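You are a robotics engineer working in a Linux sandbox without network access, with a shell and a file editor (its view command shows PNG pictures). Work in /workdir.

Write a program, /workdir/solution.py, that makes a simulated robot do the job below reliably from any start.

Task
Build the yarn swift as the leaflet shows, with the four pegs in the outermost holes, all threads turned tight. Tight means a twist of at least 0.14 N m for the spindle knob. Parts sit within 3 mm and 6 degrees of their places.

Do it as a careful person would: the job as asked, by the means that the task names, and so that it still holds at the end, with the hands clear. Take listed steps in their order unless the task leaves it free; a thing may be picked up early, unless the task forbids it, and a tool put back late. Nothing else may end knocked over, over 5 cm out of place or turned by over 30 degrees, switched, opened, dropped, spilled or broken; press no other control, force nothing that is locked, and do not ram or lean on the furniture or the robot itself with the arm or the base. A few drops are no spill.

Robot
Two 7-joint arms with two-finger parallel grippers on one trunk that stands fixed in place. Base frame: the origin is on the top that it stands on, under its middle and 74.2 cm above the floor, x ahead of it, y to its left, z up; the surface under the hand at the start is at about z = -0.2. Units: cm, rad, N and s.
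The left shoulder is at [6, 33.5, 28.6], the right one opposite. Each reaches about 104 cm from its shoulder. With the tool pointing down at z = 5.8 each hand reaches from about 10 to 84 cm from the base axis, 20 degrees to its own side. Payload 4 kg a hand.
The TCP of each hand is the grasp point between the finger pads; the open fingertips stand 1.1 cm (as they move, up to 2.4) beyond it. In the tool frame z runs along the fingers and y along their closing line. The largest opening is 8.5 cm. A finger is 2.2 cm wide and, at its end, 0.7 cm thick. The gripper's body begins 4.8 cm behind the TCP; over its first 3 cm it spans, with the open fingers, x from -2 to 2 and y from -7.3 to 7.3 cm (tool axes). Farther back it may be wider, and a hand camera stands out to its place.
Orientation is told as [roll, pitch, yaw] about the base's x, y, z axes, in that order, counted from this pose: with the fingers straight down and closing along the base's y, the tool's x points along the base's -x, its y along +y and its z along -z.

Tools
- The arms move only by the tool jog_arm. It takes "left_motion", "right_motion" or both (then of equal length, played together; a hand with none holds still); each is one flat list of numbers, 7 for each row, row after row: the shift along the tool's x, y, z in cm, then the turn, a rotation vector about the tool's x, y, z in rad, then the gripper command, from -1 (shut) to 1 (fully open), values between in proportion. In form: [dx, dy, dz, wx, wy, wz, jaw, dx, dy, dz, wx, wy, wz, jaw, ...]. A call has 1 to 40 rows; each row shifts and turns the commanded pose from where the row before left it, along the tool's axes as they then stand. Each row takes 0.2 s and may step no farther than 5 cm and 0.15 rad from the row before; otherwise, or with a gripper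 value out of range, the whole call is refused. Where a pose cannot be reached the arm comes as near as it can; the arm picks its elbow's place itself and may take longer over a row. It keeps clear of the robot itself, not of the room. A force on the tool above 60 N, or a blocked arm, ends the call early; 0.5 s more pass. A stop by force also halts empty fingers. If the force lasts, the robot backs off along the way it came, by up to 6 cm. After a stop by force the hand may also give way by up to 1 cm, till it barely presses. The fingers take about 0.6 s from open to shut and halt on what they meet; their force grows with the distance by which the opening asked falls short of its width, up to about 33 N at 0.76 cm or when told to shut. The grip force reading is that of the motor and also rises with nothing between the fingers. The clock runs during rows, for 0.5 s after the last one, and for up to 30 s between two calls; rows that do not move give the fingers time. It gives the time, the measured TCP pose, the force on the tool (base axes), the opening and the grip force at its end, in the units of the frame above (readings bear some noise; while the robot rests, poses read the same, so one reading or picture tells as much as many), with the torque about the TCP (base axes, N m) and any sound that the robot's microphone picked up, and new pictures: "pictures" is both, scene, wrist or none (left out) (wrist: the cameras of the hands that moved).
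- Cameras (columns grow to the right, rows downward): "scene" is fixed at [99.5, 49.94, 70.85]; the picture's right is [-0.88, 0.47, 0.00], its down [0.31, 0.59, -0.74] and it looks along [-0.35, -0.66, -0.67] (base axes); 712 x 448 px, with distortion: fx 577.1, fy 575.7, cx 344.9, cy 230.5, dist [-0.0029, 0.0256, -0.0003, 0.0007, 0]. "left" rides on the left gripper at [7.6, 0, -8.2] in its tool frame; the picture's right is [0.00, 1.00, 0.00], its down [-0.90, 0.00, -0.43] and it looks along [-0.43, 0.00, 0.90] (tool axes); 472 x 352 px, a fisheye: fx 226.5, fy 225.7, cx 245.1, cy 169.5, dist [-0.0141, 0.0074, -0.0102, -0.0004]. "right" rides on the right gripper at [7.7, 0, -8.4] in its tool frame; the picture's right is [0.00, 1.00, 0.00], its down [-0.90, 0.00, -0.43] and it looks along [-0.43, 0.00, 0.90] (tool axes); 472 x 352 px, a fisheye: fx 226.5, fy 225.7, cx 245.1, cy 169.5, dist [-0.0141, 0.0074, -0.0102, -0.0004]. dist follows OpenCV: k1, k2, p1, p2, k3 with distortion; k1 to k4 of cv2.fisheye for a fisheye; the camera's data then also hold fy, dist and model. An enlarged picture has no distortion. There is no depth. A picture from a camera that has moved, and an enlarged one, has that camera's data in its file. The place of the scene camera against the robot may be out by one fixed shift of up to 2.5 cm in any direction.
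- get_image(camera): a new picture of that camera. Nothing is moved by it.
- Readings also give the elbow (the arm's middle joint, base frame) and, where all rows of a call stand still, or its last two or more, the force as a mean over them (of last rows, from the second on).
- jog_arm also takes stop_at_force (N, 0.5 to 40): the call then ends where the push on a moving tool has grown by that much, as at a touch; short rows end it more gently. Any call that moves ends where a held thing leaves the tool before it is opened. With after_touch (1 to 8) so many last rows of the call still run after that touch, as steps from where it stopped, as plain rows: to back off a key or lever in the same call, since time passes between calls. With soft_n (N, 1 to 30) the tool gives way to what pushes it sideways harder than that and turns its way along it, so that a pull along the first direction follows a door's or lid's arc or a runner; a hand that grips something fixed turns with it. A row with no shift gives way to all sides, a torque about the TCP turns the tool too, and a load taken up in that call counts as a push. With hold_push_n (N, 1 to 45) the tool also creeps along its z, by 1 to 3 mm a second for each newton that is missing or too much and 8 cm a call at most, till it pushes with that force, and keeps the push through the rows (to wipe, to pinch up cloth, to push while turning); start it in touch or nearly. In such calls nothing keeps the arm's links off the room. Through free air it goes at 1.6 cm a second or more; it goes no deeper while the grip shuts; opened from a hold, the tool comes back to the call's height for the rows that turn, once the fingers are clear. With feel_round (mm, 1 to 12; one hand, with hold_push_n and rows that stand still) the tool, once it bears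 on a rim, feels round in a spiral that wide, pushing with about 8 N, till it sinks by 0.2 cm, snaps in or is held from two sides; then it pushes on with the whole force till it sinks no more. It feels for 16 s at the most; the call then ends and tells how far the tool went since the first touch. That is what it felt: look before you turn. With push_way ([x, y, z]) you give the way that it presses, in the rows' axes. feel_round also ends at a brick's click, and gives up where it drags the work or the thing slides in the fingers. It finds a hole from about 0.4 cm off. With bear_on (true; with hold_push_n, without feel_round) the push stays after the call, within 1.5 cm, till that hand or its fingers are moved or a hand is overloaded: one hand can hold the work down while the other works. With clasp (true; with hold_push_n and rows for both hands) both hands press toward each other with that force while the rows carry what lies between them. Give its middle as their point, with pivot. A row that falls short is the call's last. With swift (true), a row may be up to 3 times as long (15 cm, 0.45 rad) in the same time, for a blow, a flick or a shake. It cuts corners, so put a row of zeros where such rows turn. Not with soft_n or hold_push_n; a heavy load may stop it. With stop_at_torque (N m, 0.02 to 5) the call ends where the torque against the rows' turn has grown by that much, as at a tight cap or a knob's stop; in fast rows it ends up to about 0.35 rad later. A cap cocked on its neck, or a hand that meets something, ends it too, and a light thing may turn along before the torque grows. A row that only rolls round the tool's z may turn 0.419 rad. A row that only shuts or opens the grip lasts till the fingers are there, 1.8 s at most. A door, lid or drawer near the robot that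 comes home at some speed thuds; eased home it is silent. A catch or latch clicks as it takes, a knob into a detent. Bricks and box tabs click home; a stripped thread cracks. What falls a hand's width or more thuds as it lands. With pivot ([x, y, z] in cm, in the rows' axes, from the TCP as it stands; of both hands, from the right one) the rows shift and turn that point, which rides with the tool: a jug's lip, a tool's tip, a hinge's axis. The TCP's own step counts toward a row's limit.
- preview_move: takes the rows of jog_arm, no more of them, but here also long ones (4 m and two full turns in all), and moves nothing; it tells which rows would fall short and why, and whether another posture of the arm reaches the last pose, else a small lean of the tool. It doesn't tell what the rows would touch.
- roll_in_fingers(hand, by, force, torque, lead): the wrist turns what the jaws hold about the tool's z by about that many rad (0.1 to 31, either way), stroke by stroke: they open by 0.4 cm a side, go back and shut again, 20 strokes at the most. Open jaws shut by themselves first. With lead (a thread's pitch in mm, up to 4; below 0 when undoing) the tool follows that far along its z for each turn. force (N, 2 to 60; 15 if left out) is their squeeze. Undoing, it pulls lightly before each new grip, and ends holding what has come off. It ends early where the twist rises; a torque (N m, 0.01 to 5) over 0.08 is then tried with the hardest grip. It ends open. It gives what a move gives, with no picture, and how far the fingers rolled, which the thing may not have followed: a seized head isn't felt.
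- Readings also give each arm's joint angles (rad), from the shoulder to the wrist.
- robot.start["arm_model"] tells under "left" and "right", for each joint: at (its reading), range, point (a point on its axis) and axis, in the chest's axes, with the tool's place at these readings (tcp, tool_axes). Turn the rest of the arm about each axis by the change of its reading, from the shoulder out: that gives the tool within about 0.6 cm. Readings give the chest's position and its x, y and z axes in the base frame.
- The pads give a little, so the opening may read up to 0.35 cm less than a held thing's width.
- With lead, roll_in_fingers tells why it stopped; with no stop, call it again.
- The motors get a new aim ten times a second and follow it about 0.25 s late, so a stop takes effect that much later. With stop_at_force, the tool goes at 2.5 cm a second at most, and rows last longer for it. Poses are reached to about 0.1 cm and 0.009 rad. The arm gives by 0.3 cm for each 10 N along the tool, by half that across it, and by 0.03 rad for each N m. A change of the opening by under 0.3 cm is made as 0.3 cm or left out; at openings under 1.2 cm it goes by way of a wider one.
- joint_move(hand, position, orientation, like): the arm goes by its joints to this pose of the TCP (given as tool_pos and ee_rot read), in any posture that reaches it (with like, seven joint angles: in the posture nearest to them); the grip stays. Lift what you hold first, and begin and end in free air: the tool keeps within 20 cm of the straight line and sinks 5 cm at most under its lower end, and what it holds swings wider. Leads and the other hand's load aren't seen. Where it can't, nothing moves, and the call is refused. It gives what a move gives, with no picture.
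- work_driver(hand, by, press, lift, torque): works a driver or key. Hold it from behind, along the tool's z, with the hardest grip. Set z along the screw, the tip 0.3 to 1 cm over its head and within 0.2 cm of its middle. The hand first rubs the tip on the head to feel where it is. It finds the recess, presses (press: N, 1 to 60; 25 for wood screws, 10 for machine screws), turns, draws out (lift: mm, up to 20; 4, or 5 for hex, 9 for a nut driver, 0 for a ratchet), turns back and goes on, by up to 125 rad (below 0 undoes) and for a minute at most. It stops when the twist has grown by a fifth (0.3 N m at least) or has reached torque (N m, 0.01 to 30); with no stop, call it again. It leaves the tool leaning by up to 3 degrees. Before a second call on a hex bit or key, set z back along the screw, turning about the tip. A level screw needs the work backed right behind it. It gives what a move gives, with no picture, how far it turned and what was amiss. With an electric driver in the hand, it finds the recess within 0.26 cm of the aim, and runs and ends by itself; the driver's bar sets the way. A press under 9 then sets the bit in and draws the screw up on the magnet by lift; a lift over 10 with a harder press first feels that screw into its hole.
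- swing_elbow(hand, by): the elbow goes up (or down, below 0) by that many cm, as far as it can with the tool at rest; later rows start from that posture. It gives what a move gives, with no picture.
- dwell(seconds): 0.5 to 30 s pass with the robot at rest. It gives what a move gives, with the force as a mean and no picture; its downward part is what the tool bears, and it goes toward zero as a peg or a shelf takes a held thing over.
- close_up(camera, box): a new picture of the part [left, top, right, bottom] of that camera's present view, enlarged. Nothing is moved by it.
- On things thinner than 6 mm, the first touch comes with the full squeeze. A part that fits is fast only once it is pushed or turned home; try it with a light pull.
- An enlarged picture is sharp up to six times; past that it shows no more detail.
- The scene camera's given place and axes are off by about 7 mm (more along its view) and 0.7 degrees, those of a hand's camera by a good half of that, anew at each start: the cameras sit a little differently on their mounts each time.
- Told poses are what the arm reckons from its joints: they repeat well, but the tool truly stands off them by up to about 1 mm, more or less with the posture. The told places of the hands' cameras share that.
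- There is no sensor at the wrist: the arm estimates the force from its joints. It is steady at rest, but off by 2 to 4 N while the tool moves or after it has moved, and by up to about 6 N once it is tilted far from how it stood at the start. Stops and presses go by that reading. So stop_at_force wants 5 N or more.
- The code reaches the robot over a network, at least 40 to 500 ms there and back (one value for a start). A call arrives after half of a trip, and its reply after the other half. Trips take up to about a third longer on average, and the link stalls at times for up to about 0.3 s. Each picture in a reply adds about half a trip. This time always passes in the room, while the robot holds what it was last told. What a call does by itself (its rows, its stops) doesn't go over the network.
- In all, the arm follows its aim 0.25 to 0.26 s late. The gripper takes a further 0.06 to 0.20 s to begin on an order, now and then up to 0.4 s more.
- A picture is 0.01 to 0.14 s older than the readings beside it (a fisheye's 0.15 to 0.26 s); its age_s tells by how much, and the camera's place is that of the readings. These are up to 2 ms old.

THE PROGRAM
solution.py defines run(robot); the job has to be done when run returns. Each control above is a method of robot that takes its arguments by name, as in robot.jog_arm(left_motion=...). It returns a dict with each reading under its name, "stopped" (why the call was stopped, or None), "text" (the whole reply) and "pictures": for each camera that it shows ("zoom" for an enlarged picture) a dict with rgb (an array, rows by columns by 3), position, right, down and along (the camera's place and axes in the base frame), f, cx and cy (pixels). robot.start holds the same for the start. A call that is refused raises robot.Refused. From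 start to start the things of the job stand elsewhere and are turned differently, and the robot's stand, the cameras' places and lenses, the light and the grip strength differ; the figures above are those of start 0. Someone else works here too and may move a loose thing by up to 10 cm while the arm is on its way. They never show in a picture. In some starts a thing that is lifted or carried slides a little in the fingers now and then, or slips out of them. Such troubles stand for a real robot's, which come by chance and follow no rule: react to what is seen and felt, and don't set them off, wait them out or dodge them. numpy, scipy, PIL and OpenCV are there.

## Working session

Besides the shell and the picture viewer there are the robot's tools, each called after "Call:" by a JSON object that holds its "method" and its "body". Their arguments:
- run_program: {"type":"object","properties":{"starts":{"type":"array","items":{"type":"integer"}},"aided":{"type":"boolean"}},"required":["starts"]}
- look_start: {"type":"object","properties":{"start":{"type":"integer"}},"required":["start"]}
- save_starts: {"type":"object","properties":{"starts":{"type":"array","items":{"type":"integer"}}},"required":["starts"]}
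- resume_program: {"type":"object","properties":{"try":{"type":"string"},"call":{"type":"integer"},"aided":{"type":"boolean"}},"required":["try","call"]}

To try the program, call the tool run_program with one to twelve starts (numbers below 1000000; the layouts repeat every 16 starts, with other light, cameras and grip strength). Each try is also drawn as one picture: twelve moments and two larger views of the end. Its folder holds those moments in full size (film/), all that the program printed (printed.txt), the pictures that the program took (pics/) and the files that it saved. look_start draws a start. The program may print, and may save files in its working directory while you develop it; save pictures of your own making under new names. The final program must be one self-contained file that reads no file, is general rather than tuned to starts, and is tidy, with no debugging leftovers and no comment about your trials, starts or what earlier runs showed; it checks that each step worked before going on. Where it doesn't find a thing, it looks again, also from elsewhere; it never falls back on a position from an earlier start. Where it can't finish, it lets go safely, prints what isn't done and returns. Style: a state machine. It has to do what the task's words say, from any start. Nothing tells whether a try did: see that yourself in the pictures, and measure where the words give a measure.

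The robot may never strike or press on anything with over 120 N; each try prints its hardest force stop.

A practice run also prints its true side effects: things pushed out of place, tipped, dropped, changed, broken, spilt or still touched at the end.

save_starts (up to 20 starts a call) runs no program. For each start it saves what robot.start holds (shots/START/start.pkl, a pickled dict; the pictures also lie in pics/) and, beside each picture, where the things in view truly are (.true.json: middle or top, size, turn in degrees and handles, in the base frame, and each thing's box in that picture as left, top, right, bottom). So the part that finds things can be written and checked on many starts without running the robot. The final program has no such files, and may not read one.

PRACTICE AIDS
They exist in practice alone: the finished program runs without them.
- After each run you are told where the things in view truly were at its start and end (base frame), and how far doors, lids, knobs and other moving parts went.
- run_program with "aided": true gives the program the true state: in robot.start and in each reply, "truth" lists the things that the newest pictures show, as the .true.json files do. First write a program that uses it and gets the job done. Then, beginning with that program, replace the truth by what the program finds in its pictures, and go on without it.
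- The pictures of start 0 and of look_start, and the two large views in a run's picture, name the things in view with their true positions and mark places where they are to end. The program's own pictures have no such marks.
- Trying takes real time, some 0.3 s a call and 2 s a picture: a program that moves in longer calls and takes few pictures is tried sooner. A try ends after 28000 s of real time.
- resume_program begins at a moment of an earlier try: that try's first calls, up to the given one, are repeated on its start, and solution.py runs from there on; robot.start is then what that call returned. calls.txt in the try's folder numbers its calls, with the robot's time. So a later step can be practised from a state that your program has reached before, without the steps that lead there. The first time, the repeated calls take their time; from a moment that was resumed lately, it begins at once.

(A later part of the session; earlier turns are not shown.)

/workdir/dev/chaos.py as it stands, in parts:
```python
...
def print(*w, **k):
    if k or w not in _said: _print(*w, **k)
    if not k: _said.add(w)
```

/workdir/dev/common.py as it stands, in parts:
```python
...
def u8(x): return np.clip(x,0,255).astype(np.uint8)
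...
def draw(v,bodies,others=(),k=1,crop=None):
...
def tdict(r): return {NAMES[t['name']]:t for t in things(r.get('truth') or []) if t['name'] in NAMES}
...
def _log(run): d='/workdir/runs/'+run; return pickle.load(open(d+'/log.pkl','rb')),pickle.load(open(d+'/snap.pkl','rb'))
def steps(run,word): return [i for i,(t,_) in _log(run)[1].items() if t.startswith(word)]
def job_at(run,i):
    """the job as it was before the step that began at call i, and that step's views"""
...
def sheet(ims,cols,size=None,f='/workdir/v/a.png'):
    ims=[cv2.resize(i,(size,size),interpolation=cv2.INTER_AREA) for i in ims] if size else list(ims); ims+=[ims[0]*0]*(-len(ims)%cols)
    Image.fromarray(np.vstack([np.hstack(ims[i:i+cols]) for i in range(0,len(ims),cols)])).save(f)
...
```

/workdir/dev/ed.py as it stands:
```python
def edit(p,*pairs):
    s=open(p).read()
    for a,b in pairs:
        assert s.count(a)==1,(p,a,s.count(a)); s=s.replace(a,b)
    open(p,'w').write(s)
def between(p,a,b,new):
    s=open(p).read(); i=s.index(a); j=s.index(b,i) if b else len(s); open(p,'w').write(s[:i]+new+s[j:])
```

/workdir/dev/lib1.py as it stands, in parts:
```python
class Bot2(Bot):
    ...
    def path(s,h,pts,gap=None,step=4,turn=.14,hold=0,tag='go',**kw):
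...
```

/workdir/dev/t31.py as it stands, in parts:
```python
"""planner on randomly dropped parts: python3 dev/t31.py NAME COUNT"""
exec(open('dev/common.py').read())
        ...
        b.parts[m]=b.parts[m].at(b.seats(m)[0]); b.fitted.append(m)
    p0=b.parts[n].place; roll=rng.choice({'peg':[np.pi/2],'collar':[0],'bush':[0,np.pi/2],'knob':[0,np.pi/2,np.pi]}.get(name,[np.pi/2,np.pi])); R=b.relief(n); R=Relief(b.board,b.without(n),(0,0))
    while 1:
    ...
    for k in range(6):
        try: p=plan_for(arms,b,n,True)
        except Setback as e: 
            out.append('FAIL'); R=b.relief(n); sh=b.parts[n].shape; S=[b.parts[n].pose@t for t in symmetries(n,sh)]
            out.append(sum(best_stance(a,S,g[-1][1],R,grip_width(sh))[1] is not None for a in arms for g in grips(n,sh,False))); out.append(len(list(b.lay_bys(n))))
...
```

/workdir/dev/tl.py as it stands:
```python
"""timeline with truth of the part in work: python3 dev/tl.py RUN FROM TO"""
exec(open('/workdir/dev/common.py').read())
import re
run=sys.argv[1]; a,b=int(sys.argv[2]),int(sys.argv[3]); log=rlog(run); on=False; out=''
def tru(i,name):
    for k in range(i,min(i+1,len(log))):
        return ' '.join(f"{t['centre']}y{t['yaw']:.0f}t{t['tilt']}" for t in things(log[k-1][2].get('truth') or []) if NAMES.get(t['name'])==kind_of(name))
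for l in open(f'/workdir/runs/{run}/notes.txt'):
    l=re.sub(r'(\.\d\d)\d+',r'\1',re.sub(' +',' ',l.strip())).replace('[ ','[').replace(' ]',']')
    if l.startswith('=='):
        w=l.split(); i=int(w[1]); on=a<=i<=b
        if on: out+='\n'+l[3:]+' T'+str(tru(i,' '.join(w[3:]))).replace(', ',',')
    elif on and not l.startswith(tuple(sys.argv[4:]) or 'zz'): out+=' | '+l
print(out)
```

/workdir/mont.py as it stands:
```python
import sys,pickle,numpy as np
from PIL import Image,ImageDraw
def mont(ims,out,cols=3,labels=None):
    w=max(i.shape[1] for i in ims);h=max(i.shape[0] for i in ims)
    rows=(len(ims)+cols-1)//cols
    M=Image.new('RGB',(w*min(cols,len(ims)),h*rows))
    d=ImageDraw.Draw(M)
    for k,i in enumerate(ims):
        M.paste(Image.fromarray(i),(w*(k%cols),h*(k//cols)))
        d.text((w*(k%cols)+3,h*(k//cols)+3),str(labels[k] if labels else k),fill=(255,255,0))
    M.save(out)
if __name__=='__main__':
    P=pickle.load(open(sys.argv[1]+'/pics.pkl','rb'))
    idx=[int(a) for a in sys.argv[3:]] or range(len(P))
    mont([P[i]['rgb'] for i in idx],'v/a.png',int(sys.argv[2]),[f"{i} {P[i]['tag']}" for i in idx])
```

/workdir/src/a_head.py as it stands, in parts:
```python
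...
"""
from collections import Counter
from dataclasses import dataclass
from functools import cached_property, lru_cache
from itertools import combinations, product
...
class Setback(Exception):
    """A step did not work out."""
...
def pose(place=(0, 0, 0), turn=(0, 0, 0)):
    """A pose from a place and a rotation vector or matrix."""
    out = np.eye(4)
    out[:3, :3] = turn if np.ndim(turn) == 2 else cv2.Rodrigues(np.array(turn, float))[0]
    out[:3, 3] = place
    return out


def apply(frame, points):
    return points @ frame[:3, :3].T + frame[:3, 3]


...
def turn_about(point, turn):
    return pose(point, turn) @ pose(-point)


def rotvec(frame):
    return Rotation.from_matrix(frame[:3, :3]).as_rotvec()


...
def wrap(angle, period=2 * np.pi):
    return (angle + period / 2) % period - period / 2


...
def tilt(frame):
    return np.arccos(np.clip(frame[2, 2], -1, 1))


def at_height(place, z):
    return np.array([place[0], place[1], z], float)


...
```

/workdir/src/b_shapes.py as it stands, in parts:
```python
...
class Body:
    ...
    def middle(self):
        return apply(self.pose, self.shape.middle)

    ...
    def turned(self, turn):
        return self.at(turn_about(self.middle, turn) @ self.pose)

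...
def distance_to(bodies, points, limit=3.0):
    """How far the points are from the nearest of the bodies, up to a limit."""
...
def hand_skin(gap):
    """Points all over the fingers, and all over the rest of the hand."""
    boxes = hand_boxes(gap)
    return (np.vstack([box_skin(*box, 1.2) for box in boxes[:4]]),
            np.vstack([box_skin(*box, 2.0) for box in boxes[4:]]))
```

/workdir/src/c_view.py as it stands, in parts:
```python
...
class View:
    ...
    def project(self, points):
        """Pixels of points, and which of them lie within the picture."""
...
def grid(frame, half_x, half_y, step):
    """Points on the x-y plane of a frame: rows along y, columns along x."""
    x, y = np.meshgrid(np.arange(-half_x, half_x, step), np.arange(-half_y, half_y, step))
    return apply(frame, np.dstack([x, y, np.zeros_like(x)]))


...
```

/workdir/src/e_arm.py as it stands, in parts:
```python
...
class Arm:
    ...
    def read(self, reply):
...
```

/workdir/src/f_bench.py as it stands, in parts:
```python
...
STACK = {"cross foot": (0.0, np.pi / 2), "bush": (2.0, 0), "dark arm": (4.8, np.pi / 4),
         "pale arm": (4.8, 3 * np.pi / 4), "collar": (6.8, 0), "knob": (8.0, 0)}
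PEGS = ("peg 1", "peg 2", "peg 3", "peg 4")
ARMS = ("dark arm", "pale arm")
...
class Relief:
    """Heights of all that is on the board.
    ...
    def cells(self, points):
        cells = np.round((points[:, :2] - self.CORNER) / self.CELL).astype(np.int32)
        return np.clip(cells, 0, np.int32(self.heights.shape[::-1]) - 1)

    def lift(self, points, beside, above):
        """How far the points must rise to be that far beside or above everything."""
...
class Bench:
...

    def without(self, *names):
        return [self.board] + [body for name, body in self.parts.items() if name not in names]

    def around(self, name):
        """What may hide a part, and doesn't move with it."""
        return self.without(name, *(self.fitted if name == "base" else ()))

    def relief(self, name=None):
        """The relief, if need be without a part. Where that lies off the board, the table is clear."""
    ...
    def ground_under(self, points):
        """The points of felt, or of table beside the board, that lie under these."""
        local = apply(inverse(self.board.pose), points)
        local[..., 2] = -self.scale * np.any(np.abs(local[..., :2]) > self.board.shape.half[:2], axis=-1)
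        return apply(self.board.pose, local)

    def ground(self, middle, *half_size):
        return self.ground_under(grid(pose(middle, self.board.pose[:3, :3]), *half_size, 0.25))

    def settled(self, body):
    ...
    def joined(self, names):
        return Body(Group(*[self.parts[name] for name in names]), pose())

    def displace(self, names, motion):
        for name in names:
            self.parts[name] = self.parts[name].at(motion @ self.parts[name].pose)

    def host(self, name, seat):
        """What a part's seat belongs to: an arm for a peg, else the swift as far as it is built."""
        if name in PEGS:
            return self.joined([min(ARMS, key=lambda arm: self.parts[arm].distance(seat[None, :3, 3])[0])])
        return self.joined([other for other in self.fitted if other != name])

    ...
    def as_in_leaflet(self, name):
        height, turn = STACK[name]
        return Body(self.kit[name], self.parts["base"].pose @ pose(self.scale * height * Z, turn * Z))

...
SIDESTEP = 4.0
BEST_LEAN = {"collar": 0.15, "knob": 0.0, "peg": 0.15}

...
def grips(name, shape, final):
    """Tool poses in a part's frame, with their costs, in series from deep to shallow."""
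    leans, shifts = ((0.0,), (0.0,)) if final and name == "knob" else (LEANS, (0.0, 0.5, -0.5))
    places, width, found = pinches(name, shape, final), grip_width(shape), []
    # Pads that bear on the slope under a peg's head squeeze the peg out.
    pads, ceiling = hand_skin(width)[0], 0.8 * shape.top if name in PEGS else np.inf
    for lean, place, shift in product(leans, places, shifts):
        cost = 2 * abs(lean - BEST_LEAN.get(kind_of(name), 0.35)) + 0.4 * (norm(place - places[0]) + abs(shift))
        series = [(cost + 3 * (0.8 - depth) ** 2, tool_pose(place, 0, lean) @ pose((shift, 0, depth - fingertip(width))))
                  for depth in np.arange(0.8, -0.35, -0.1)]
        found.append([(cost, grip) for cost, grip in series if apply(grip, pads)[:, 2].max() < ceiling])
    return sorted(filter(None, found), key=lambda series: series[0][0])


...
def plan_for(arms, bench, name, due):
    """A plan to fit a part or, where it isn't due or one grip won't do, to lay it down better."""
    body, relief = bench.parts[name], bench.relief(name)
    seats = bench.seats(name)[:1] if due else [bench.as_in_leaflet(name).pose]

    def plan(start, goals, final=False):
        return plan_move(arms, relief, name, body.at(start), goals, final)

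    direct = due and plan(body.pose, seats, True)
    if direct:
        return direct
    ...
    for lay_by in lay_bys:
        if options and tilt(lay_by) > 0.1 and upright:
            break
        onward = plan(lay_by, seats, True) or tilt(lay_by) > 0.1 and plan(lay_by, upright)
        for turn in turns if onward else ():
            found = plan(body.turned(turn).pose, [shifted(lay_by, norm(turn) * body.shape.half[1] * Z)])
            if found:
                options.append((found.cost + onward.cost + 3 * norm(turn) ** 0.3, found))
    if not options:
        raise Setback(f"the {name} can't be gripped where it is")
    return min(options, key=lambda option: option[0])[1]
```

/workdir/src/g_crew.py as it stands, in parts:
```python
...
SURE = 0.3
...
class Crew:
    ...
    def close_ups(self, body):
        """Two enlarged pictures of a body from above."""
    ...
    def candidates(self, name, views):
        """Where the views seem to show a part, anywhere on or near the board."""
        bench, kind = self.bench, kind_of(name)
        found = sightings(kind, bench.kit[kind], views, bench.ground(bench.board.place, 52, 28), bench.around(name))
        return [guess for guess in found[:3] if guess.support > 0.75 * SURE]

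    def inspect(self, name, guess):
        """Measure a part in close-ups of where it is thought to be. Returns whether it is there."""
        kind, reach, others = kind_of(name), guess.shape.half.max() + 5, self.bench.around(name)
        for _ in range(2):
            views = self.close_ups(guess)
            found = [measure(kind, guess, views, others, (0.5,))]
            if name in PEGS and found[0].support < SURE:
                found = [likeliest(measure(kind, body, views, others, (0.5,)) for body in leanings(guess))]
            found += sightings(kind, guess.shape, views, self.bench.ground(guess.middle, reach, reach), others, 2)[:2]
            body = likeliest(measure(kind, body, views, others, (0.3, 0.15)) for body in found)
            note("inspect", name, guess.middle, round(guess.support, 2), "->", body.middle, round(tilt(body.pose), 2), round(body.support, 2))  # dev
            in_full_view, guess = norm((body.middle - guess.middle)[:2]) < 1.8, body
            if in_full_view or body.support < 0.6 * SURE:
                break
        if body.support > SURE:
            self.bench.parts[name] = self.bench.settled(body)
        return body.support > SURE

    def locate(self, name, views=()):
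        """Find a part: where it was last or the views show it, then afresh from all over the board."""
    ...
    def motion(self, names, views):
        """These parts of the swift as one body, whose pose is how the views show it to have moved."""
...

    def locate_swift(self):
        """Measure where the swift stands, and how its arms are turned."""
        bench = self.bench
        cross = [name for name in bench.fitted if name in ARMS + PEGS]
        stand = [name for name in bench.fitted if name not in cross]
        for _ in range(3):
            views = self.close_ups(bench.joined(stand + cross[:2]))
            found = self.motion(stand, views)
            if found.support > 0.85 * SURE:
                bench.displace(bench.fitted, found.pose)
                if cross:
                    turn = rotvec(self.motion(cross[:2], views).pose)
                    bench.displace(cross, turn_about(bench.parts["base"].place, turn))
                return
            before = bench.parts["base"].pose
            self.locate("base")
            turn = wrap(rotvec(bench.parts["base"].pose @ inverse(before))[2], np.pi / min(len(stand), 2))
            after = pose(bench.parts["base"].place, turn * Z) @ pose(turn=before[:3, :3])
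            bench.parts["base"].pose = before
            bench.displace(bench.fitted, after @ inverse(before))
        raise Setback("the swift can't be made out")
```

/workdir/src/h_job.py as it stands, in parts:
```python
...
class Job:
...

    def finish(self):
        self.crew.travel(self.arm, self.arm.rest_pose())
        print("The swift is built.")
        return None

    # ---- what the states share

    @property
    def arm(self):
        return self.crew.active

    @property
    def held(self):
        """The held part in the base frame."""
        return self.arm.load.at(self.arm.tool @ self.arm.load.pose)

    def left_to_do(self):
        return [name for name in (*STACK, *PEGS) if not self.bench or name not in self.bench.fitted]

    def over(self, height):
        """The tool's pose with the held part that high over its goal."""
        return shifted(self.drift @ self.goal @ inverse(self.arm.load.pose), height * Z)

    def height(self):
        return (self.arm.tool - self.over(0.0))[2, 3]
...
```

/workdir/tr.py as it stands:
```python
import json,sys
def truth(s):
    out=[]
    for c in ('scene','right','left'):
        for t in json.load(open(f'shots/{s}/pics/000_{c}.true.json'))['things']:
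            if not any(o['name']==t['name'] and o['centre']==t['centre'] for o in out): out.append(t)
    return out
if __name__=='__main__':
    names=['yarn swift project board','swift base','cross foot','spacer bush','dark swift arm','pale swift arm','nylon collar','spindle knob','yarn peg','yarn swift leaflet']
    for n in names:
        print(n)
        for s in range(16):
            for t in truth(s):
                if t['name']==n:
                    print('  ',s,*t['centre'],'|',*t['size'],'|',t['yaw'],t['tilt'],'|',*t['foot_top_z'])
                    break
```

```bash
cd /workdir && export OMP_NUM_THREADS=1 OPENBLAS_NUM_THREADS=1; cat > /tmp/e.py <<'E'
exec(open('/workdir/dev/ed.py').read())
edit('src/a_head.py',('from collections import Counter\n','from collections import Counter\nfrom copy import copy\n'))
edit('src/f_bench.py',
('''        return self.without(name, *(self.fitted if name == "base" else ()))
''','''        return self.without(name, *(self.fitted if name in self.fitted else ()))
'''),
('''    def without(self, *names):''','''    @property
    def axis(self):
        return self.parts["base"].place

    @property
    def cross(self):
        """The fitted parts that turn round the spindle."""
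        return [name for name in self.fitted if name in ARMS + PEGS]

    def without(self, *names):'''),
('''        """The points of felt, or of table beside the board, that lie under these."""
        local = apply(inverse(self.board.pose), points)
        local[..., 2] = -self.scale * np.any(np.abs(local[..., :2]) > self.board.shape.half[:2], axis=-1)
        return apply(self.board.pose, local)

    def ground(self, middle, *half_size):
        return self.ground_under(grid(pose(middle, self.board.pose[:3, :3]), *half_size, 0.25))
''','''        """The points of the table, the felt or the rack that lie under these."""
        local = apply(inverse(self.board.pose), points)
        local[..., 2] = -self.scale
        for block in self.board.shape.bodies:
            over = np.all(np.abs(local - block.middle)[..., :2] < block.shape.half[:2], axis=-1)
            local[..., 2] = np.where(over, block.shape.top, local[..., 2])
        return apply(self.board.pose, local)

    def ground(self, name, middle, *half_size):
        """A grid of the points on which a part may rest."""
        seat = self.scale * STACK[name][0] if name in self.cross[:2] else 0
        return self.ground_under(grid(pose(middle, self.board.pose[:3, :3]), *half_size, 0.25)) + seat * Z
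'''),
('''    def host(self, name, seat):''','''    def with_cross_turned(self, angle):
        bench = copy(self)
        bench.parts = dict(self.parts)
        bench.displace(self.cross, turn_about(self.axis, angle * Z))
        return bench

    def cross_turns(self):
        """Angles by which the cross is free to turn, first to where the leaflet shows it."""
        if not self.cross:
            return [0.0]
        home = wrap(rotvec(self.as_in_leaflet("dark arm").pose @ inverse(self.parts["dark arm"].pose))[2], np.pi)
        skin, loose = self.joined(self.cross).skin, self.without(*self.fitted)
        return [angle for angle in [home] * int(abs(home) > 0.06) + [0.0, 0.4, -0.4, 0.8, -0.8]
                if all(distance_to(loose, apply(turn_about(self.axis, np.copysign(part, angle) * Z), skin)).min() > 0.4
                       for part in np.arange(abs(angle), 0, -0.05))]

    def under_cross(self, name):
        cross = Relief(self.board, [self.parts[part] for part in self.cross], (99, 99))
        return cross.lift(self.parts[name].skin, 1.0, 0) > 2.5

    def host(self, name, seat):'''),
('BEST_LEAN = {"collar": 0.15, "knob": 0.0, "peg": 0.15}','BEST_LEAN = {"collar": 0.15, "knob": 0.0}'),
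('''    # Pads that bear on the slope under a peg's head squeeze the peg out.
    pads, ceiling = hand_skin(width)[0], 0.8 * shape.top if name in PEGS else np.inf
''','''
    def spares_head(grip):
        """Pads or knuckles that pinch a peg's head can't hold its neck."""
        head = apply(inverse(grip), 0.885 * shape.top * Z)
        return abs(head[0]) > 1.75 and apply(grip, hand_skin(width)[0])[:, 2].max() < 0.8 * shape.top

'''),
('if apply(grip, pads)[:, 2].max() < ceiling])','if name not in PEGS or spares_head(grip)])'),
('''    """A plan to fit a part or, where it isn't due or one grip won't do, to lay it down better."""
''','''    """A plan to fit a part or, where it isn't due or one grip won't do, to lay it down better. Else None."""
    if bench.under_cross(name):
        return None
'''),
('''    if not options:
        raise Setback(f"the {name} can't be gripped where it is")
    return min(options, key=lambda option: option[0])[1]
''','''    return min(options, key=lambda option: option[0])[1] if options else None
'''))
edit('src/g_crew.py',
('bench.ground(bench.board.place, 52, 28), bench.around(name))','bench.ground(name, bench.board.place, 52, 28), bench.around(name))'),
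('self.bench.ground(guess.middle, reach, reach)','self.bench.ground(name, guess.middle, reach, reach)'))
between('src/g_crew.py','    def locate_swift(self):',None,'''    def locate_swift(self):
        """Measure where the swift stands, and how its feet and its arms are turned."""
        bench = self.bench
        stand = [name for name in bench.fitted if name not in bench.cross]
        for _ in range(3):
            views, seen = self.close_ups(bench.joined(stand + bench.cross[:2])), False
            for names in filter(None, (bench.cross, stand)):
                found = self.motion([name for name in names if name not in PEGS], views)
                if found.support > (0.55 if seen else 0.85) * SURE:
                    bench.displace(names, turn_about(bench.axis, rotvec(found.pose)))
                if found.support > 0.85 * SURE:
                    bench.displace(bench.fitted, pose(apply(found.pose, bench.axis) - bench.axis))
                    seen = True
            if seen:
                return
            topmost = (["base"] + bench.cross[:2])[-1]
            before = bench.parts[topmost]
            self.locate(topmost)
            shift, bench.parts[topmost] = bench.parts[topmost].place - before.place, before
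            bench.displace(bench.fitted, pose(at_height(shift, 0)))
        raise Setback("the swift can't be made out")


''')
edit('dev/t31.py',('''        try: p=plan_for(arms,b,n,True)
        except Setback as e: 
''','''        for a in b.cross_turns():
            p=plan_for(arms,b.with_cross_turned(a),n,True)
            if p:
                if a: b=b.with_cross_turned(a); res['turn']+=1
                break
        if not p:
'''),('R=Relief(b.board,b.without(n),(0,0))','R=Relief(b.board,b.without(n,*b.cross),(0,0))'))
E
python3 /tmp/e.py; python3 dev/t15.py 2>&1 | tail -18 | cut -c1-200
```

```text
(no output)
```

```bash
cd /workdir && export OMP_NUM_THREADS=1 OPENBLAS_NUM_THREADS=1; python3 dev/t31.py peg 64
```

```text
10 peg 4 1.6 [ 36. -14.] 169 ['FAIL', 0, 24]
12 peg 4 1.6 [ 38. -13.] -138 ['FAIL', 0, 24]
peg Counter({'turn': 43, 2: 39, 1: 23, 'FAIL': 2}) 289
```

View /workdir/v/a.png

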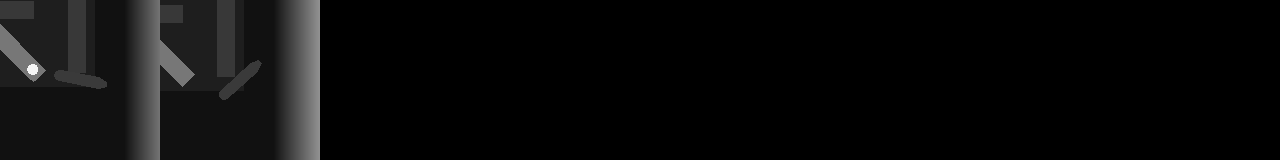

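```bash
cd /workdir && cat dev/t15.py; cat dev/mock.py; python3 - <<'E'
exec(open('/workdir/dev/common.py').read())
ims=[]
for run,w in(('026_start60','recover peg 4'),('026_start57','recover knob'),('026_start51','reach peg 4'),):
    i=steps(run,w)[1]; j,V=job_at(run,i); b=j.bench; n=j.name
    t=time.time(); print(run,[(a,bool(plan_for(j.crew.arms,b.with_cross_turned(a),n,True))) for a in b.cross_turns()],time.time()-t)
    R=b.relief(); H=u8(R.heights*14+30)[::-1]; c=R.cells(apply(R.frame,b.parts[n].middle[None]))[0]; ims.append(H[500-c[1]-110:500-c[1]+110,c[0]-110:c[0]+110])
sheet(ims,3,440)
E
```

```text
exec(open('dev/common.py').read())
class Fake: pass
for st in map(int,sys.argv[1:]):
    r=Fake(); r.start=pickle.load(open(f'shots/{st}/start.pkl','rb'))
    arms=Arm(r,'left'),Arm(r,'right')
    T=truth(st); B,s=tboard(T); b=Bench(Body(kit(s)['board'],B),s)
    for t in T:
        if t['name'] in NAMES and 'peg' not in t['name']:
            n=NAMES[t['name']]; body=tbody(t,b.kit)
            if n=='base': body=body.at(pose(at_height(t['centre'],B[2,3]),Z*np.radians(t['yaw'])))
            elif t['tilt']>5:
                R=pose(turn=B[:3,0]*np.radians(t['tilt']))[:3,:3]@(body.pose[:3,:3] if 'foot' in n else B[:3,:3])
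                body=body.at(pose(t['centre'],R)@pose(-body.shape.middle))
            b.parts[n]=body
    for n,f in zip(PEGS,b.rack_places()): b.parts[n]=Body(b.kit['peg'],f)
    out=[];t0=time.time()
    for due in list(STACK)+list(PEGS):
        for k in range(6):
            n=(b.in_the_way(due)+[due])[0]
            try: p=plan_for(arms,b,n,n==due)
            except Setback as e: out.append(str(e)); b.parts[n]=b.parts[n].at(b.seats(n)[0]); break
            p.grip=inverse(b.parts[n].pose)@p.pick; p.goal=p.put@inverse(p.grip)
            lean=np.arctan2(p.grip[2,0],abs(p.grip[2,2]))
            if p.cost>1.5 or not p.final: out.append(f"{n.split()[-1] if 'arm' not in n else n[:4]}{'' if p.final else '*'+str(apply(inverse(B),p.goal[:3,3])[:2].round())}:{p.arm.side[0]} l{lean:.2f}{' MIS%.2f'%p.grip[2,1] if abs(p.grip[2,1])>.01 else ''} c{p.cost:.1f} t{p.arm.twist(b.parts[n].pose@p.grip):.1f}>{p.arm.twist(p.goal@p.grip):.1f}")
            b.parts[n]=b.parts[n].at(p.goal)
            if p.final: break
        b.fitted.append(n)
    print(st,round(time.time()-t0),' | '.join(out))
"""Crude local stand-in for the robot: python3 dev/mock.py LAYOUT [slip chance] [seed]; runs /workdir/solution.py in /tmp/mock"""
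exec(open('/workdir/dev/common.py').read())
import os,runpy
COL={'base':(205,130,100),'cross foot':(205,135,105),'bush':(120,95,85),'dark arm':(120,95,82),'pale arm':(245,220,160),'collar':(240,240,238),'knob':(225,205,120),'peg':(160,95,55),'board':(215,180,110)}
def boxq(lo,hi):
    out=[]
    for ax in range(3):
        u,v=(ax+1)%3,(ax+2)%3
        U=np.linspace(lo[u],hi[u],int((hi[u]-lo[u])/1.3)+2); W=np.linspace(lo[v],hi[v],int((hi[v]-lo[v])/1.3)+2)
        for side,c in((-1,lo[ax]),(1,hi[ax])):
            for i in range(len(U)-1):
                for j in range(len(W)-1):
                    q=np.zeros((4,3)); q[:,ax]=c; q[:,u]=U[[i,i+1,i+1,i]]; q[:,v]=W[[j,j,j+1,j+1]]; out.append((q[::side],1,0))
    return out
@lru_cache(None)
def mesh(sh):
    out=[]; A=compass(np.linspace(0,2*np.pi,33))
    if isinstance(sh,Turned):
        for a,b in sh.walls():
            if a[0]==b[0]==0: continue
            P=np.linspace(a,b,int(norm(b-a)/1.)+2)
            for p,q in zip(P,P[1:]): out+=[(np.array([p[0]*A[i]+p[1]*Z,p[0]*A[i+1]+p[1]*Z,q[0]*A[i+1]+q[1]*Z,q[0]*A[i]+q[1]*Z]),.3 if q[1]<p[1] else 1,0) for i in range(32)]
    elif isinstance(sh,Bar):
        x,y,z=sh.half; out=boxq((-x,-y,0),(-sh.lap,y,2*z))+boxq((sh.lap,-y,0),(x,y,2*z))+[(q,.85 if sh.notch>0 else 1,0) for q,_,_ in boxq((-sh.lap,-y,z*(sh.notch<0)),(sh.lap,y,z+z*(sh.notch<0)))]
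        for p,r in sh.holes:
            c=p*X+Z*(z if not p and sh.notch>0 else 2*z); out+=[(np.array([c,c+r*A[i],c+r*A[i+2],c+r*A[i+4]]),.2,.9) for i in range(0,32,4)]
    else: out=boxq(sh.middle-sh.half,sh.middle+sh.half)
    return [np.array(c) for c in zip(*out)]
class Mock:
    class Refused(Exception): pass
    def __init__(s,st,slip,seed):
        s.rng=np.random.default_rng(seed); s.slip=slip
        s.start=pickle.load(open(f'/workdir/shots/{st}/start.pkl','rb')); s.T=truth(st); s.B,s.s=tboard(s.T); s.K=kit(s.s)
        s.b=b=Bench(Body(s.K['board'],s.B),s.s); s.P=b.parts
        for t in s.T:
            if t['name'] in NAMES and 'peg' not in t['name']:
                n=NAMES[t['name']]; body=tbody(t,b.kit)
                if t['tilt']>5: body=body.at(pose(t['centre'],pose(turn=s.B[:3,0]*np.radians(t['tilt']))[:3,:3]@(body.pose[:3,:3] if 'foot' in n else s.B[:3,:3]))@pose(-body.shape.middle))
                else: body=body.at(pose(at_height(t['centre'],s.B[2,3]),Z*np.radians(t['yaw'])))
                s.P[n]=body
        for n,f in zip(PEGS,b.rack_places()): s.P[n]=Body(b.kit['peg'],f)
        s.A={h:Arm(s,h) for h in('left','right')}; s.held={}; s.t=0; s.turned=0; s.cam={h:dict(s.start['pictures'][h]) for h in s.A}
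        n=s.rng.normal(size=(500,1000)); s.tex=1+.25*blur(n,2)+.4*blur(n,8)
        s.start=dict(s.start,pictures={h:s.pic(h) for h in s.A},truth=s.T); s.last=None; s.mz=0
    def pic(s,h,box=None):
        a=s.A[h]; C=a.tool@a.mount; p=dict(s.cam[h]); H,W=352,472
        if box:
            d=(np.array([box[0]+box[2],box[1]+box[3]])/2-(p['cx'],p['cy']))/p['f']; C=C@pose(turn=(-d[1],d[0],0)); H=W
            f=236/np.tan((box[2]-box[0])/2/p['f']); p=dict(f=f,cx=236,cy=236)
        p.update(position=C[:3,3],right=C[:3,0],down=C[:3,1],along=C[:3,2],rgb=np.zeros((H,W,3),np.uint8))
        if not box: p['dist']=[0,0,0,0]
        v=View(p,np.eye(4),a.tool,a.gap); d=(np.dstack(np.meshgrid(np.arange(W),np.arange(H)))-v.centre)/v.focal
        r=norm(d)+1e-9; ray=np.dstack([d,np.ones((H,W)) if box else r/np.tan(r)]); L=inverse(s.B)@C; ray=ray@L[:3,:3].T
        hit=L[:3,3]+ray*(L[2,3]/np.maximum(-ray[...,2],1e-3))[...,None]; e=(np.abs(hit[...,:2])-s.s*np.array([41,16.5])).max(-1)
        im=cv2.remap(s.tex,(hit[...,:2]*10+(500,250)).clip(-9,2000).astype(np.float32),None,1)[...,None]*np.array([95,115,130.])
        im[e>-.4]=COL['board']; im[e>0]=(150,125,90); im=u8(im); Q=[]
        for n,b in list(s.P.items())+[('board',s.b.board.solids()[1])]:
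            for so in b.solids():
                q,k,bias=mesh(so.shape); q=apply(so.pose,q); N=unit(np.cross(q[:,2]-q[:,0],q[:,3]-q[:,1])); to=C[:3,3]-q.mean(1)
                ok=(np.sum(N*to,1)>0)&(unit(-to)@C[:3,2]>.45); col=np.array((190,190,195) if so.shape is s.b.kit['spindle'] else COL[kind_of(n)])*(k*(.62+.38*N[:,2]+.08*N[:,0]))[:,None]
                Q+=zip((bias-norm(to))[ok],(v.project(q[ok])[0]*16).astype(np.int32),col[ok].tolist())
        for so in finger_bodies(a.gap+.05):
            q=apply(a.tool@so.pose,mesh.__wrapped__(so.shape)[0]); to=C[:3,3]-q.mean(1); ok=unit(-to)@C[:3,2]>.3
            Q+=zip(-norm(to)[ok],(v.project(q[ok])[0]*16).astype(np.int32),[(40,40,40)]*len(q))
        for _,q,c in sorted(Q,key=lambda x:x[0]): cv2.fillConvexPoly(im,q,c,cv2.LINE_8,4)
        p['rgb']=u8(blur(im,.8)+s.rng.normal(size=im.shape)*2); return p
    def reply(s,stopped=None):
        r={'stopped':stopped,'text':stopped or '','time_s':s.t,'pictures':{}}
        for h,a in s.A.items():
            r.update({h+'_tool_pos':a.tool[:3,3].copy(),h+'_ee_rot':Rotation.from_matrix(a.tool[:3,:3]@np.diag([-1,1,-1])).as_euler('xyz'),h+'_finger_gap':a.gap,h+'_force':np.zeros(3),h+'_moment':s.mz*Z,h+'_elbow':a.highest_elbow(a.tool),h+'_joint angles':[0,.5,0,0,0,0,-a.sign*a.roll]})
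        return r
    def joint_move(s,hand,position,orientation,like):
        a=s.A[hand]; a.tool=pose(position,Rotation.from_euler('xyz',orientation).as_matrix()@np.diag([-1,1,-1])); a.roll=a.twist(a.tool); s.say('joint move roll',a.roll); return s.reply()
    def get_image(s,camera): return {'pictures':{camera:s.pic(camera)}}
    def close_up(s,camera,box):
        assert 0<=box[0]<box[2]<=472 and 0<=box[1]<box[3]<=352
        return {'pictures':{'zoom':s.pic(camera,box)}}
    def dwell(s,seconds): assert .5<=seconds<=30; s.t+=seconds; return s.reply()
    def say(s,*w):
        if w!=s.last: print('  MOCK',round(s.t),*w)
        s.last=w
    def release(s,h):
        n,_=s.held.pop(h); b=s.P[n]; s.mz=0
        if n in STACK and norm((b.place-s.P['base'].place)[:2])<.25:
            seat=s.b.seats(n)[0]; s.P[n]=b.at(pose(seat[:3,3]+Z*(n=='knob')*.9*(1-s.turned/44),b.pose[:3,:3] if n=='dark arm' else seat[:3,:3])); return
        if n in PEGS and tilt(b.pose)<.1 and any(norm(b.place-f[:3,3])<1.3 for f in s.b.seats(n)+s.b.rack_places()):
            s.P[n]=b.at(min(s.b.seats(n)+s.b.rack_places(),key=lambda f:norm(b.place-f[:3,3]))); return
        fall=b.skin[:,2].min()-s.B[2,3]; roll=round(tilt(b.pose)/(np.pi/2))*np.pi/2; yaw=bearing(b.pose[:3,2])+np.pi/2 if roll else bearing(b.pose[:3,0])
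        if n in PEGS and not roll or fall>2 and n in('bush','knob'): roll=np.pi/2*(1 if n in PEGS else s.rng.integers(3)); yaw=s.rng.uniform(0,7)
        r=resting(b.shape,(pose(turn=yaw*Z)@pose(turn=roll*X))[:3,:3])
        for k in range(999):
            s.P[n]=r.at(shifted(r.pose,at_height(b.middle+s.rng.normal(size=3)*k*.1,s.B[2,3])))
            if s.b.relief(n).lift(s.P[n].skin,2. if fall>1 else .2,0)<.1: break
        s.say('laid',n,round(fall,1),round(roll,1))
    def jog_arm(s,stop_at_force=None,stop_at_torque=None,hold_push_n=None,**kw):
        h='left' if 'left_motion' in kw else 'right'; a=s.A[h]; rows=np.reshape(kw[h+'_motion'],(-1,7)); s.t+=.7
        assert 1<=len(rows)<=40 and norm(rows[:,:3]).max()<=5 and abs(rows[:,6]).max()<=1
        assert all(norm(r[3:6])<=(.15 if r[3] or r[4] else .419) for r in rows)
        for r in rows:
            s.t+=.2; old=a.tool; a.tool=a.tool@pose(r[:3],r[3:6]); a.roll+=wrap(a.twist(a.tool)-a.roll); want=(r[6]+1)*4.25
            if abs(a.roll)>2.9: s.say('WRIST STOP',h)
            if norm(apply(a.tool,-31*Z)-a.shoulder)>73.5: s.say('OUT OF REACH',h)
            if h in s.held and want>a.gap: s.release(h)
            if h not in s.held:
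                for n,b in s.P.items():
                    if n!='base' and want<grip_width(b.shape)<=a.gap and b.distance(apply(a.tool,np.array([[0,.5,1.8],[-.7,.5,2.2],[.7,.5,2.2]]))).min()<.1: s.held[h]=n,inverse(a.tool)@b.pose; want=grip_width(b.shape)
                a.gap=want
            n=s.held.get(h,[None])[0]; hand=apply(a.tool,np.vstack(hand_skin(round(a.gap,1)))); hit=None
            if n: s.P[n]=s.P[n].at(a.tool@s.held[h][1])
            on=n=='knob' and norm((s.P[n].place-s.P['base'].place)[:2])<.25
            for m,b in list(s.P.items())+[('board',s.b.board)]:
                if m!=n and distance_to([b],hand,.1).min()<-.1: hit='hand',m
                if n and m!=n and not(n in PEGS and m=='board' and tilt(s.P[n].pose)<.1) and min(distance_to([b],s.P[n].skin,.1).min(),distance_to([s.P[n]],b.skin,.1).min())<-.13: hit=n,m
            if on and s.P[n].place[2]<s.B[2,3]+8*s.s+.9*(1-s.turned/44)-.15: hit=n,'thread'
            if on and abs(r[5])>.005 and hold_push_n:
                s.turned+=r[5]; a.tool=shifted(a.tool,Z*(s.B[2,3]+8*s.s+.9*max(0,1-s.turned/44)-s.P[n].place[2]))
                if s.turned>44:
                    s.turned=44; s.mz=.45
                    if stop_at_torque: return s.reply('torque')
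            if hit and stop_at_force and r[:3]@a.tool[2,:3]<0:
                a.tool=old
                if n: s.P[n]=s.P[n].at(a.tool@s.held[h][1])
                s.say('touch',*hit); return s.reply('force')
            if hit: s.say('COLLISION',*hit)
            if n and not on and norm(r[:3])>.5 and s.rng.random()<s.slip: s.say('SLIP',n); s.release(h); a.gap=0.; return s.reply('the held thing left the tool')
        return s.reply()
if __name__=='__main__':
    a=sys.argv[1:]+['0','0']; m=Mock(int(a[0]),float(a[1]),int(a[2])); d=f'/tmp/mock{a[0]}'; os.makedirs(d,exist_ok=True); os.chdir(d); open('notes.txt','w')
    runpy.run_path('/workdir/solution.py')['run'](m)
    print(a[0],'t',round(m.t),'off:',{n:round(float(e),2) for n in list(STACK)+list(PEGS) for e in [min(norm(m.P[n].place-f[:3,3]) for f in m.b.seats(n))] if e>.2})Traceback (most recent call last):
  File "<stdin>", line 4, in <module>
IndexError: list index out of range
```

View /workdir/v/a.png

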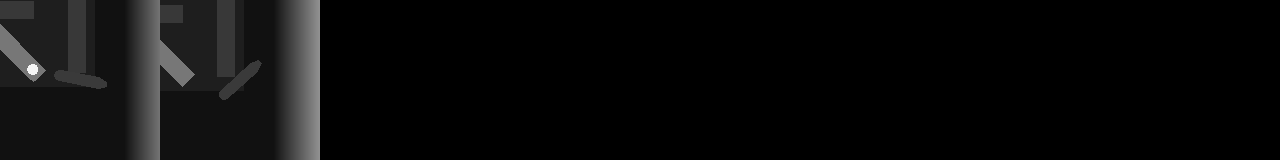

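```bash
cd /workdir && export OMP_NUM_THREADS=1 OPENBLAS_NUM_THREADS=1; python3 - <<'E'
exec(open('/workdir/dev/common.py').read())
ims=[]
for run,w in(('026_start60','choose peg 4'),('026_start57','choose knob'),('026_start51','reach peg 4'),):
    i=steps(run,w)[-1]; j,V=job_at(run,i); b=j.bench; n=j.name
    t=time.time(); print(run,[(a,bool(plan_for(j.crew.arms,b.with_cross_turned(a),n,True))) for a in b.cross_turns()],time.time()-t, tilt(b.parts[n].pose))
    R=b.relief(); H=u8(R.heights*14+30)[::-1]; c=R.cells(apply(R.frame,b.parts[n].middle[None]))[0]; ims.append(H[500-c[1]-110:500-c[1]+110,c[0]-110:c[0]+110])
sheet(ims,3,330)
E
```

```text
026_start60 [(0.0, False), (0.4, False), (-0.4, False), (0.8, False), (-0.8, False)] 4.484523057937622 1.6052168966653801
026_start57 [(0.0, False), (0.4, False), (-0.4, False), (0.8, False), (-0.8, False)] 26.028706789016724 1.6227929713873472
026_start51 [(0.0, False), (0.4, True), (-0.4, False), (0.8, False), (-0.8, False)] 0.1945972442626953 1.5956990195297882
```

View /workdir/v/a.png

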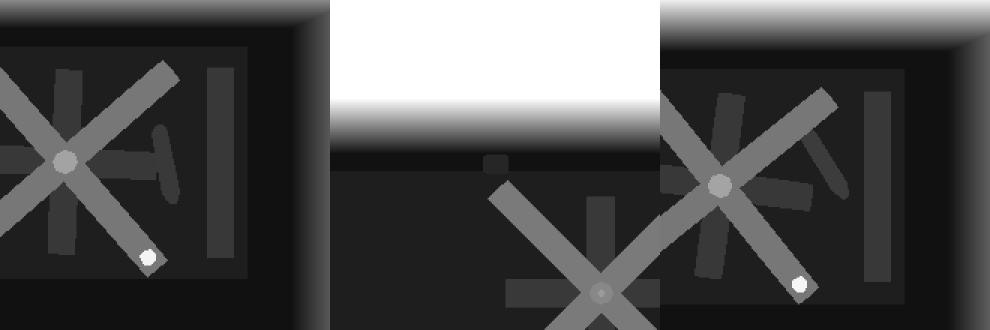

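```bash
cd /workdir && export OMP_NUM_THREADS=1 OPENBLAS_NUM_THREADS=1; python3 - <<'E'
exec(open('/workdir/dev/common.py').read())
import subprocess
run='026_start57'
i=steps(run,'recover knob')[0]
print(subprocess.run(f'python3 dev/tl.py {run} {i-1} {i+90} swift',shell=True,capture_output=True,text=True).stdout[:2600])
ims=[]
for i in steps(run,'choose knob')[1:5]:
    j,V=job_at(run,i); b=j.bench; ims.append(draw(V[-1],[b.parts['knob']],b.without('knob')))
sheet(ims,4,400)
E
```

```text
308 align knob T[52.1,-7.5,2.4]y18t0 | SETBACK DROP
309 recover knob T[52.0,3.4,1.9]y-107t180
310 choose knob T[52.0,3.4,1.9]y-107t180 | inspect knob [46.47 0.28 1.86] 0.0 -> [45.49 2.24 2.59] 1.68 0.19 | inspect knob [45.49 2.24 2.59] 0.19 -> [45.20 3.05 3.10] 0.48 0.27 | inspect knob [37.07 -17.91 1.57] 0.45 -> [36.70 -18.12 -0.21] 1.6 0.44 | SETBACK the knob can't be gripped where it is
329 recover knob T[52.0,3.4,1.9]y-107t180
329 choose knob T[52.0,3.4,1.9]y-107t180 | inspect knob [36.70 -18.12 -0.21] 0.44 -> [36.73 -18.09 -0.24] 1.62 0.43 | SETBACK the knob can't be gripped where it is
337 recover knob T[52.0,3.4,1.9]y-107t180
337 choose knob T[52.0,3.4,1.9]y-107t180 | inspect knob [36.73 -18.09 -0.24] 0.43 -> [36.74 -18.09 -0.31] 1.62 0.46 | SETBACK the knob can't be gripped where it is
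345 recover knob T[52.0,3.4,1.9]y-107t180
345 choose knob T[52.0,3.4,1.9]y-107t180 | inspect knob [36.74 -18.09 -0.31] 0.46 -> [36.71 -18.09 -0.20] 1.62 0.43 | SETBACK the knob can't be gripped where it is
353 recover knob T[52.0,3.4,1.9]y-107t180
353 choose knob T[52.0,3.4,1.9]y-107t180 | inspect knob [36.71 -18.09 -0.20] 0.43 -> [36.73 -18.07 -0.20] 1.63 0.38 | SETBACK the knob can't be gripped where it is
361 recover knob T[52.0,3.4,1.9]y-107t180
361 choose knob T[52.0,3.4,1.9]y-107t180 | inspect knob [36.73 -18.07 -0.20] 0.38 -> [36.72 -18.11 -0.28] 1.62 0.44 | SETBACK the knob can't be gripped where it is
369 recover knob T[52.0,3.4,1.9]y-107t180
369 choose knob T[52.0,3.4,1.9]y-107t180 | inspect knob [36.72 -18.11 -0.28] 0.44 -> [36.69 -18.08 -0.21] 1.63 0.45 | SETBACK the knob can't be gripped where it is
377 recover knob T[52.0,3.4,1.9]y-107t180
377 choose knob T[52.0,3.4,1.9]y-107t180 | inspect knob [36.69 -18.08 -0.21] 0.45 -> [36.72 -18.07 -0.27] 1.62 0.43 | SETBACK the knob can't be gripped where it is
385 recover knob T[52.0,3.4,1.9]y-107t180
385 choose knob T[52.0,3.4,1.9]y-107t180 | inspect knob [36.72 -18.07 -0.27] 0.43 -> [36.73 -18.10 -0.22] 1.62 0.44 | SETBACK the knob can't be gripped where it is
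393 give_up knob T[52.0,3.4,1.9]y-107t180
```

View /workdir/v/a.png

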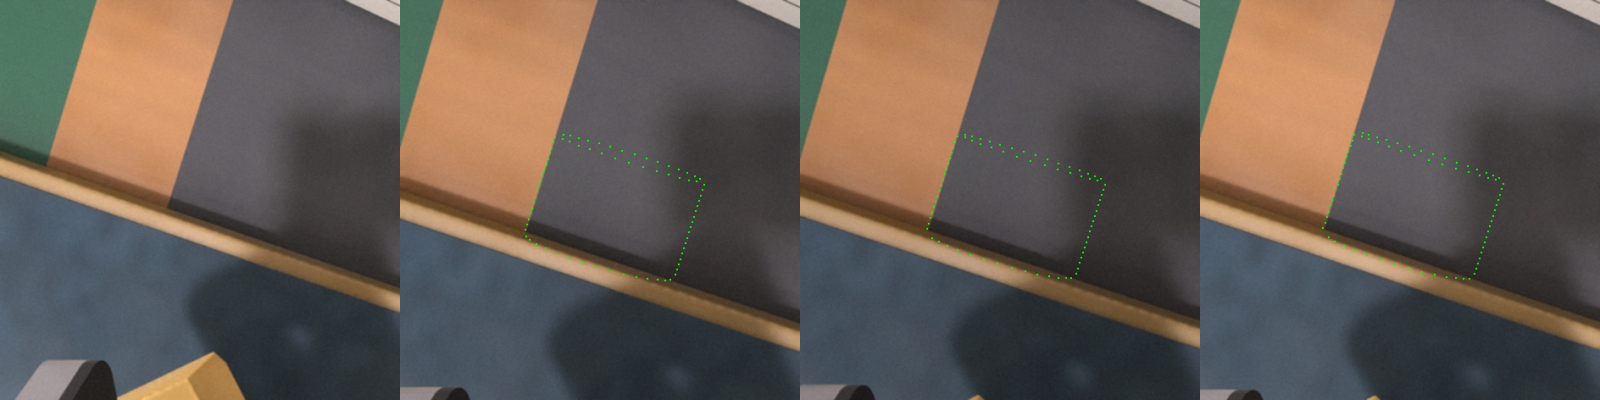

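```bash
cd /workdir && export OMP_NUM_THREADS=1 OPENBLAS_NUM_THREADS=1; python3 - <<'E'
exec(open('/workdir/dev/common.py').read())
run='026_start57'
j,V=job_at(run,310); ims=[]
for v in V[:9]:
    p,ok=v.project(np.array([[52.0,3.4,2.9]]))
    if ok[0]:
        k=40 if v.fisheye is not None else 90; im=cv2.getRectSubPix(u8(v.rgb),(2*k,2*k),tuple(map(float,p[0]))); ims.append(im)
sheet(ims,5,300)
import os
for d in sorted(glob.glob('runs/02*')):
    if os.path.exists(d+'/snap.pkl'):
        run=os.path.basename(d); log=_log(run)[0][1]
        o=[(n,tdict(log[i+1][2]).get(n,{}).get('tilt')) for n in ('knob','bush','collar') for i in steps(run,'reach '+n)]
        o=[x for x in o if x[1]]
        if o: print(run,o)
E
```

```text
023_start1 [('knob', 30)]
023_start13 [('bush', 90)]
024_start13 [('bush', 90), ('bush', 90)]
026_start49 [('knob', 30)]
026_start55 [('bush', 90)]
026_start61 [('bush', 90)]
```

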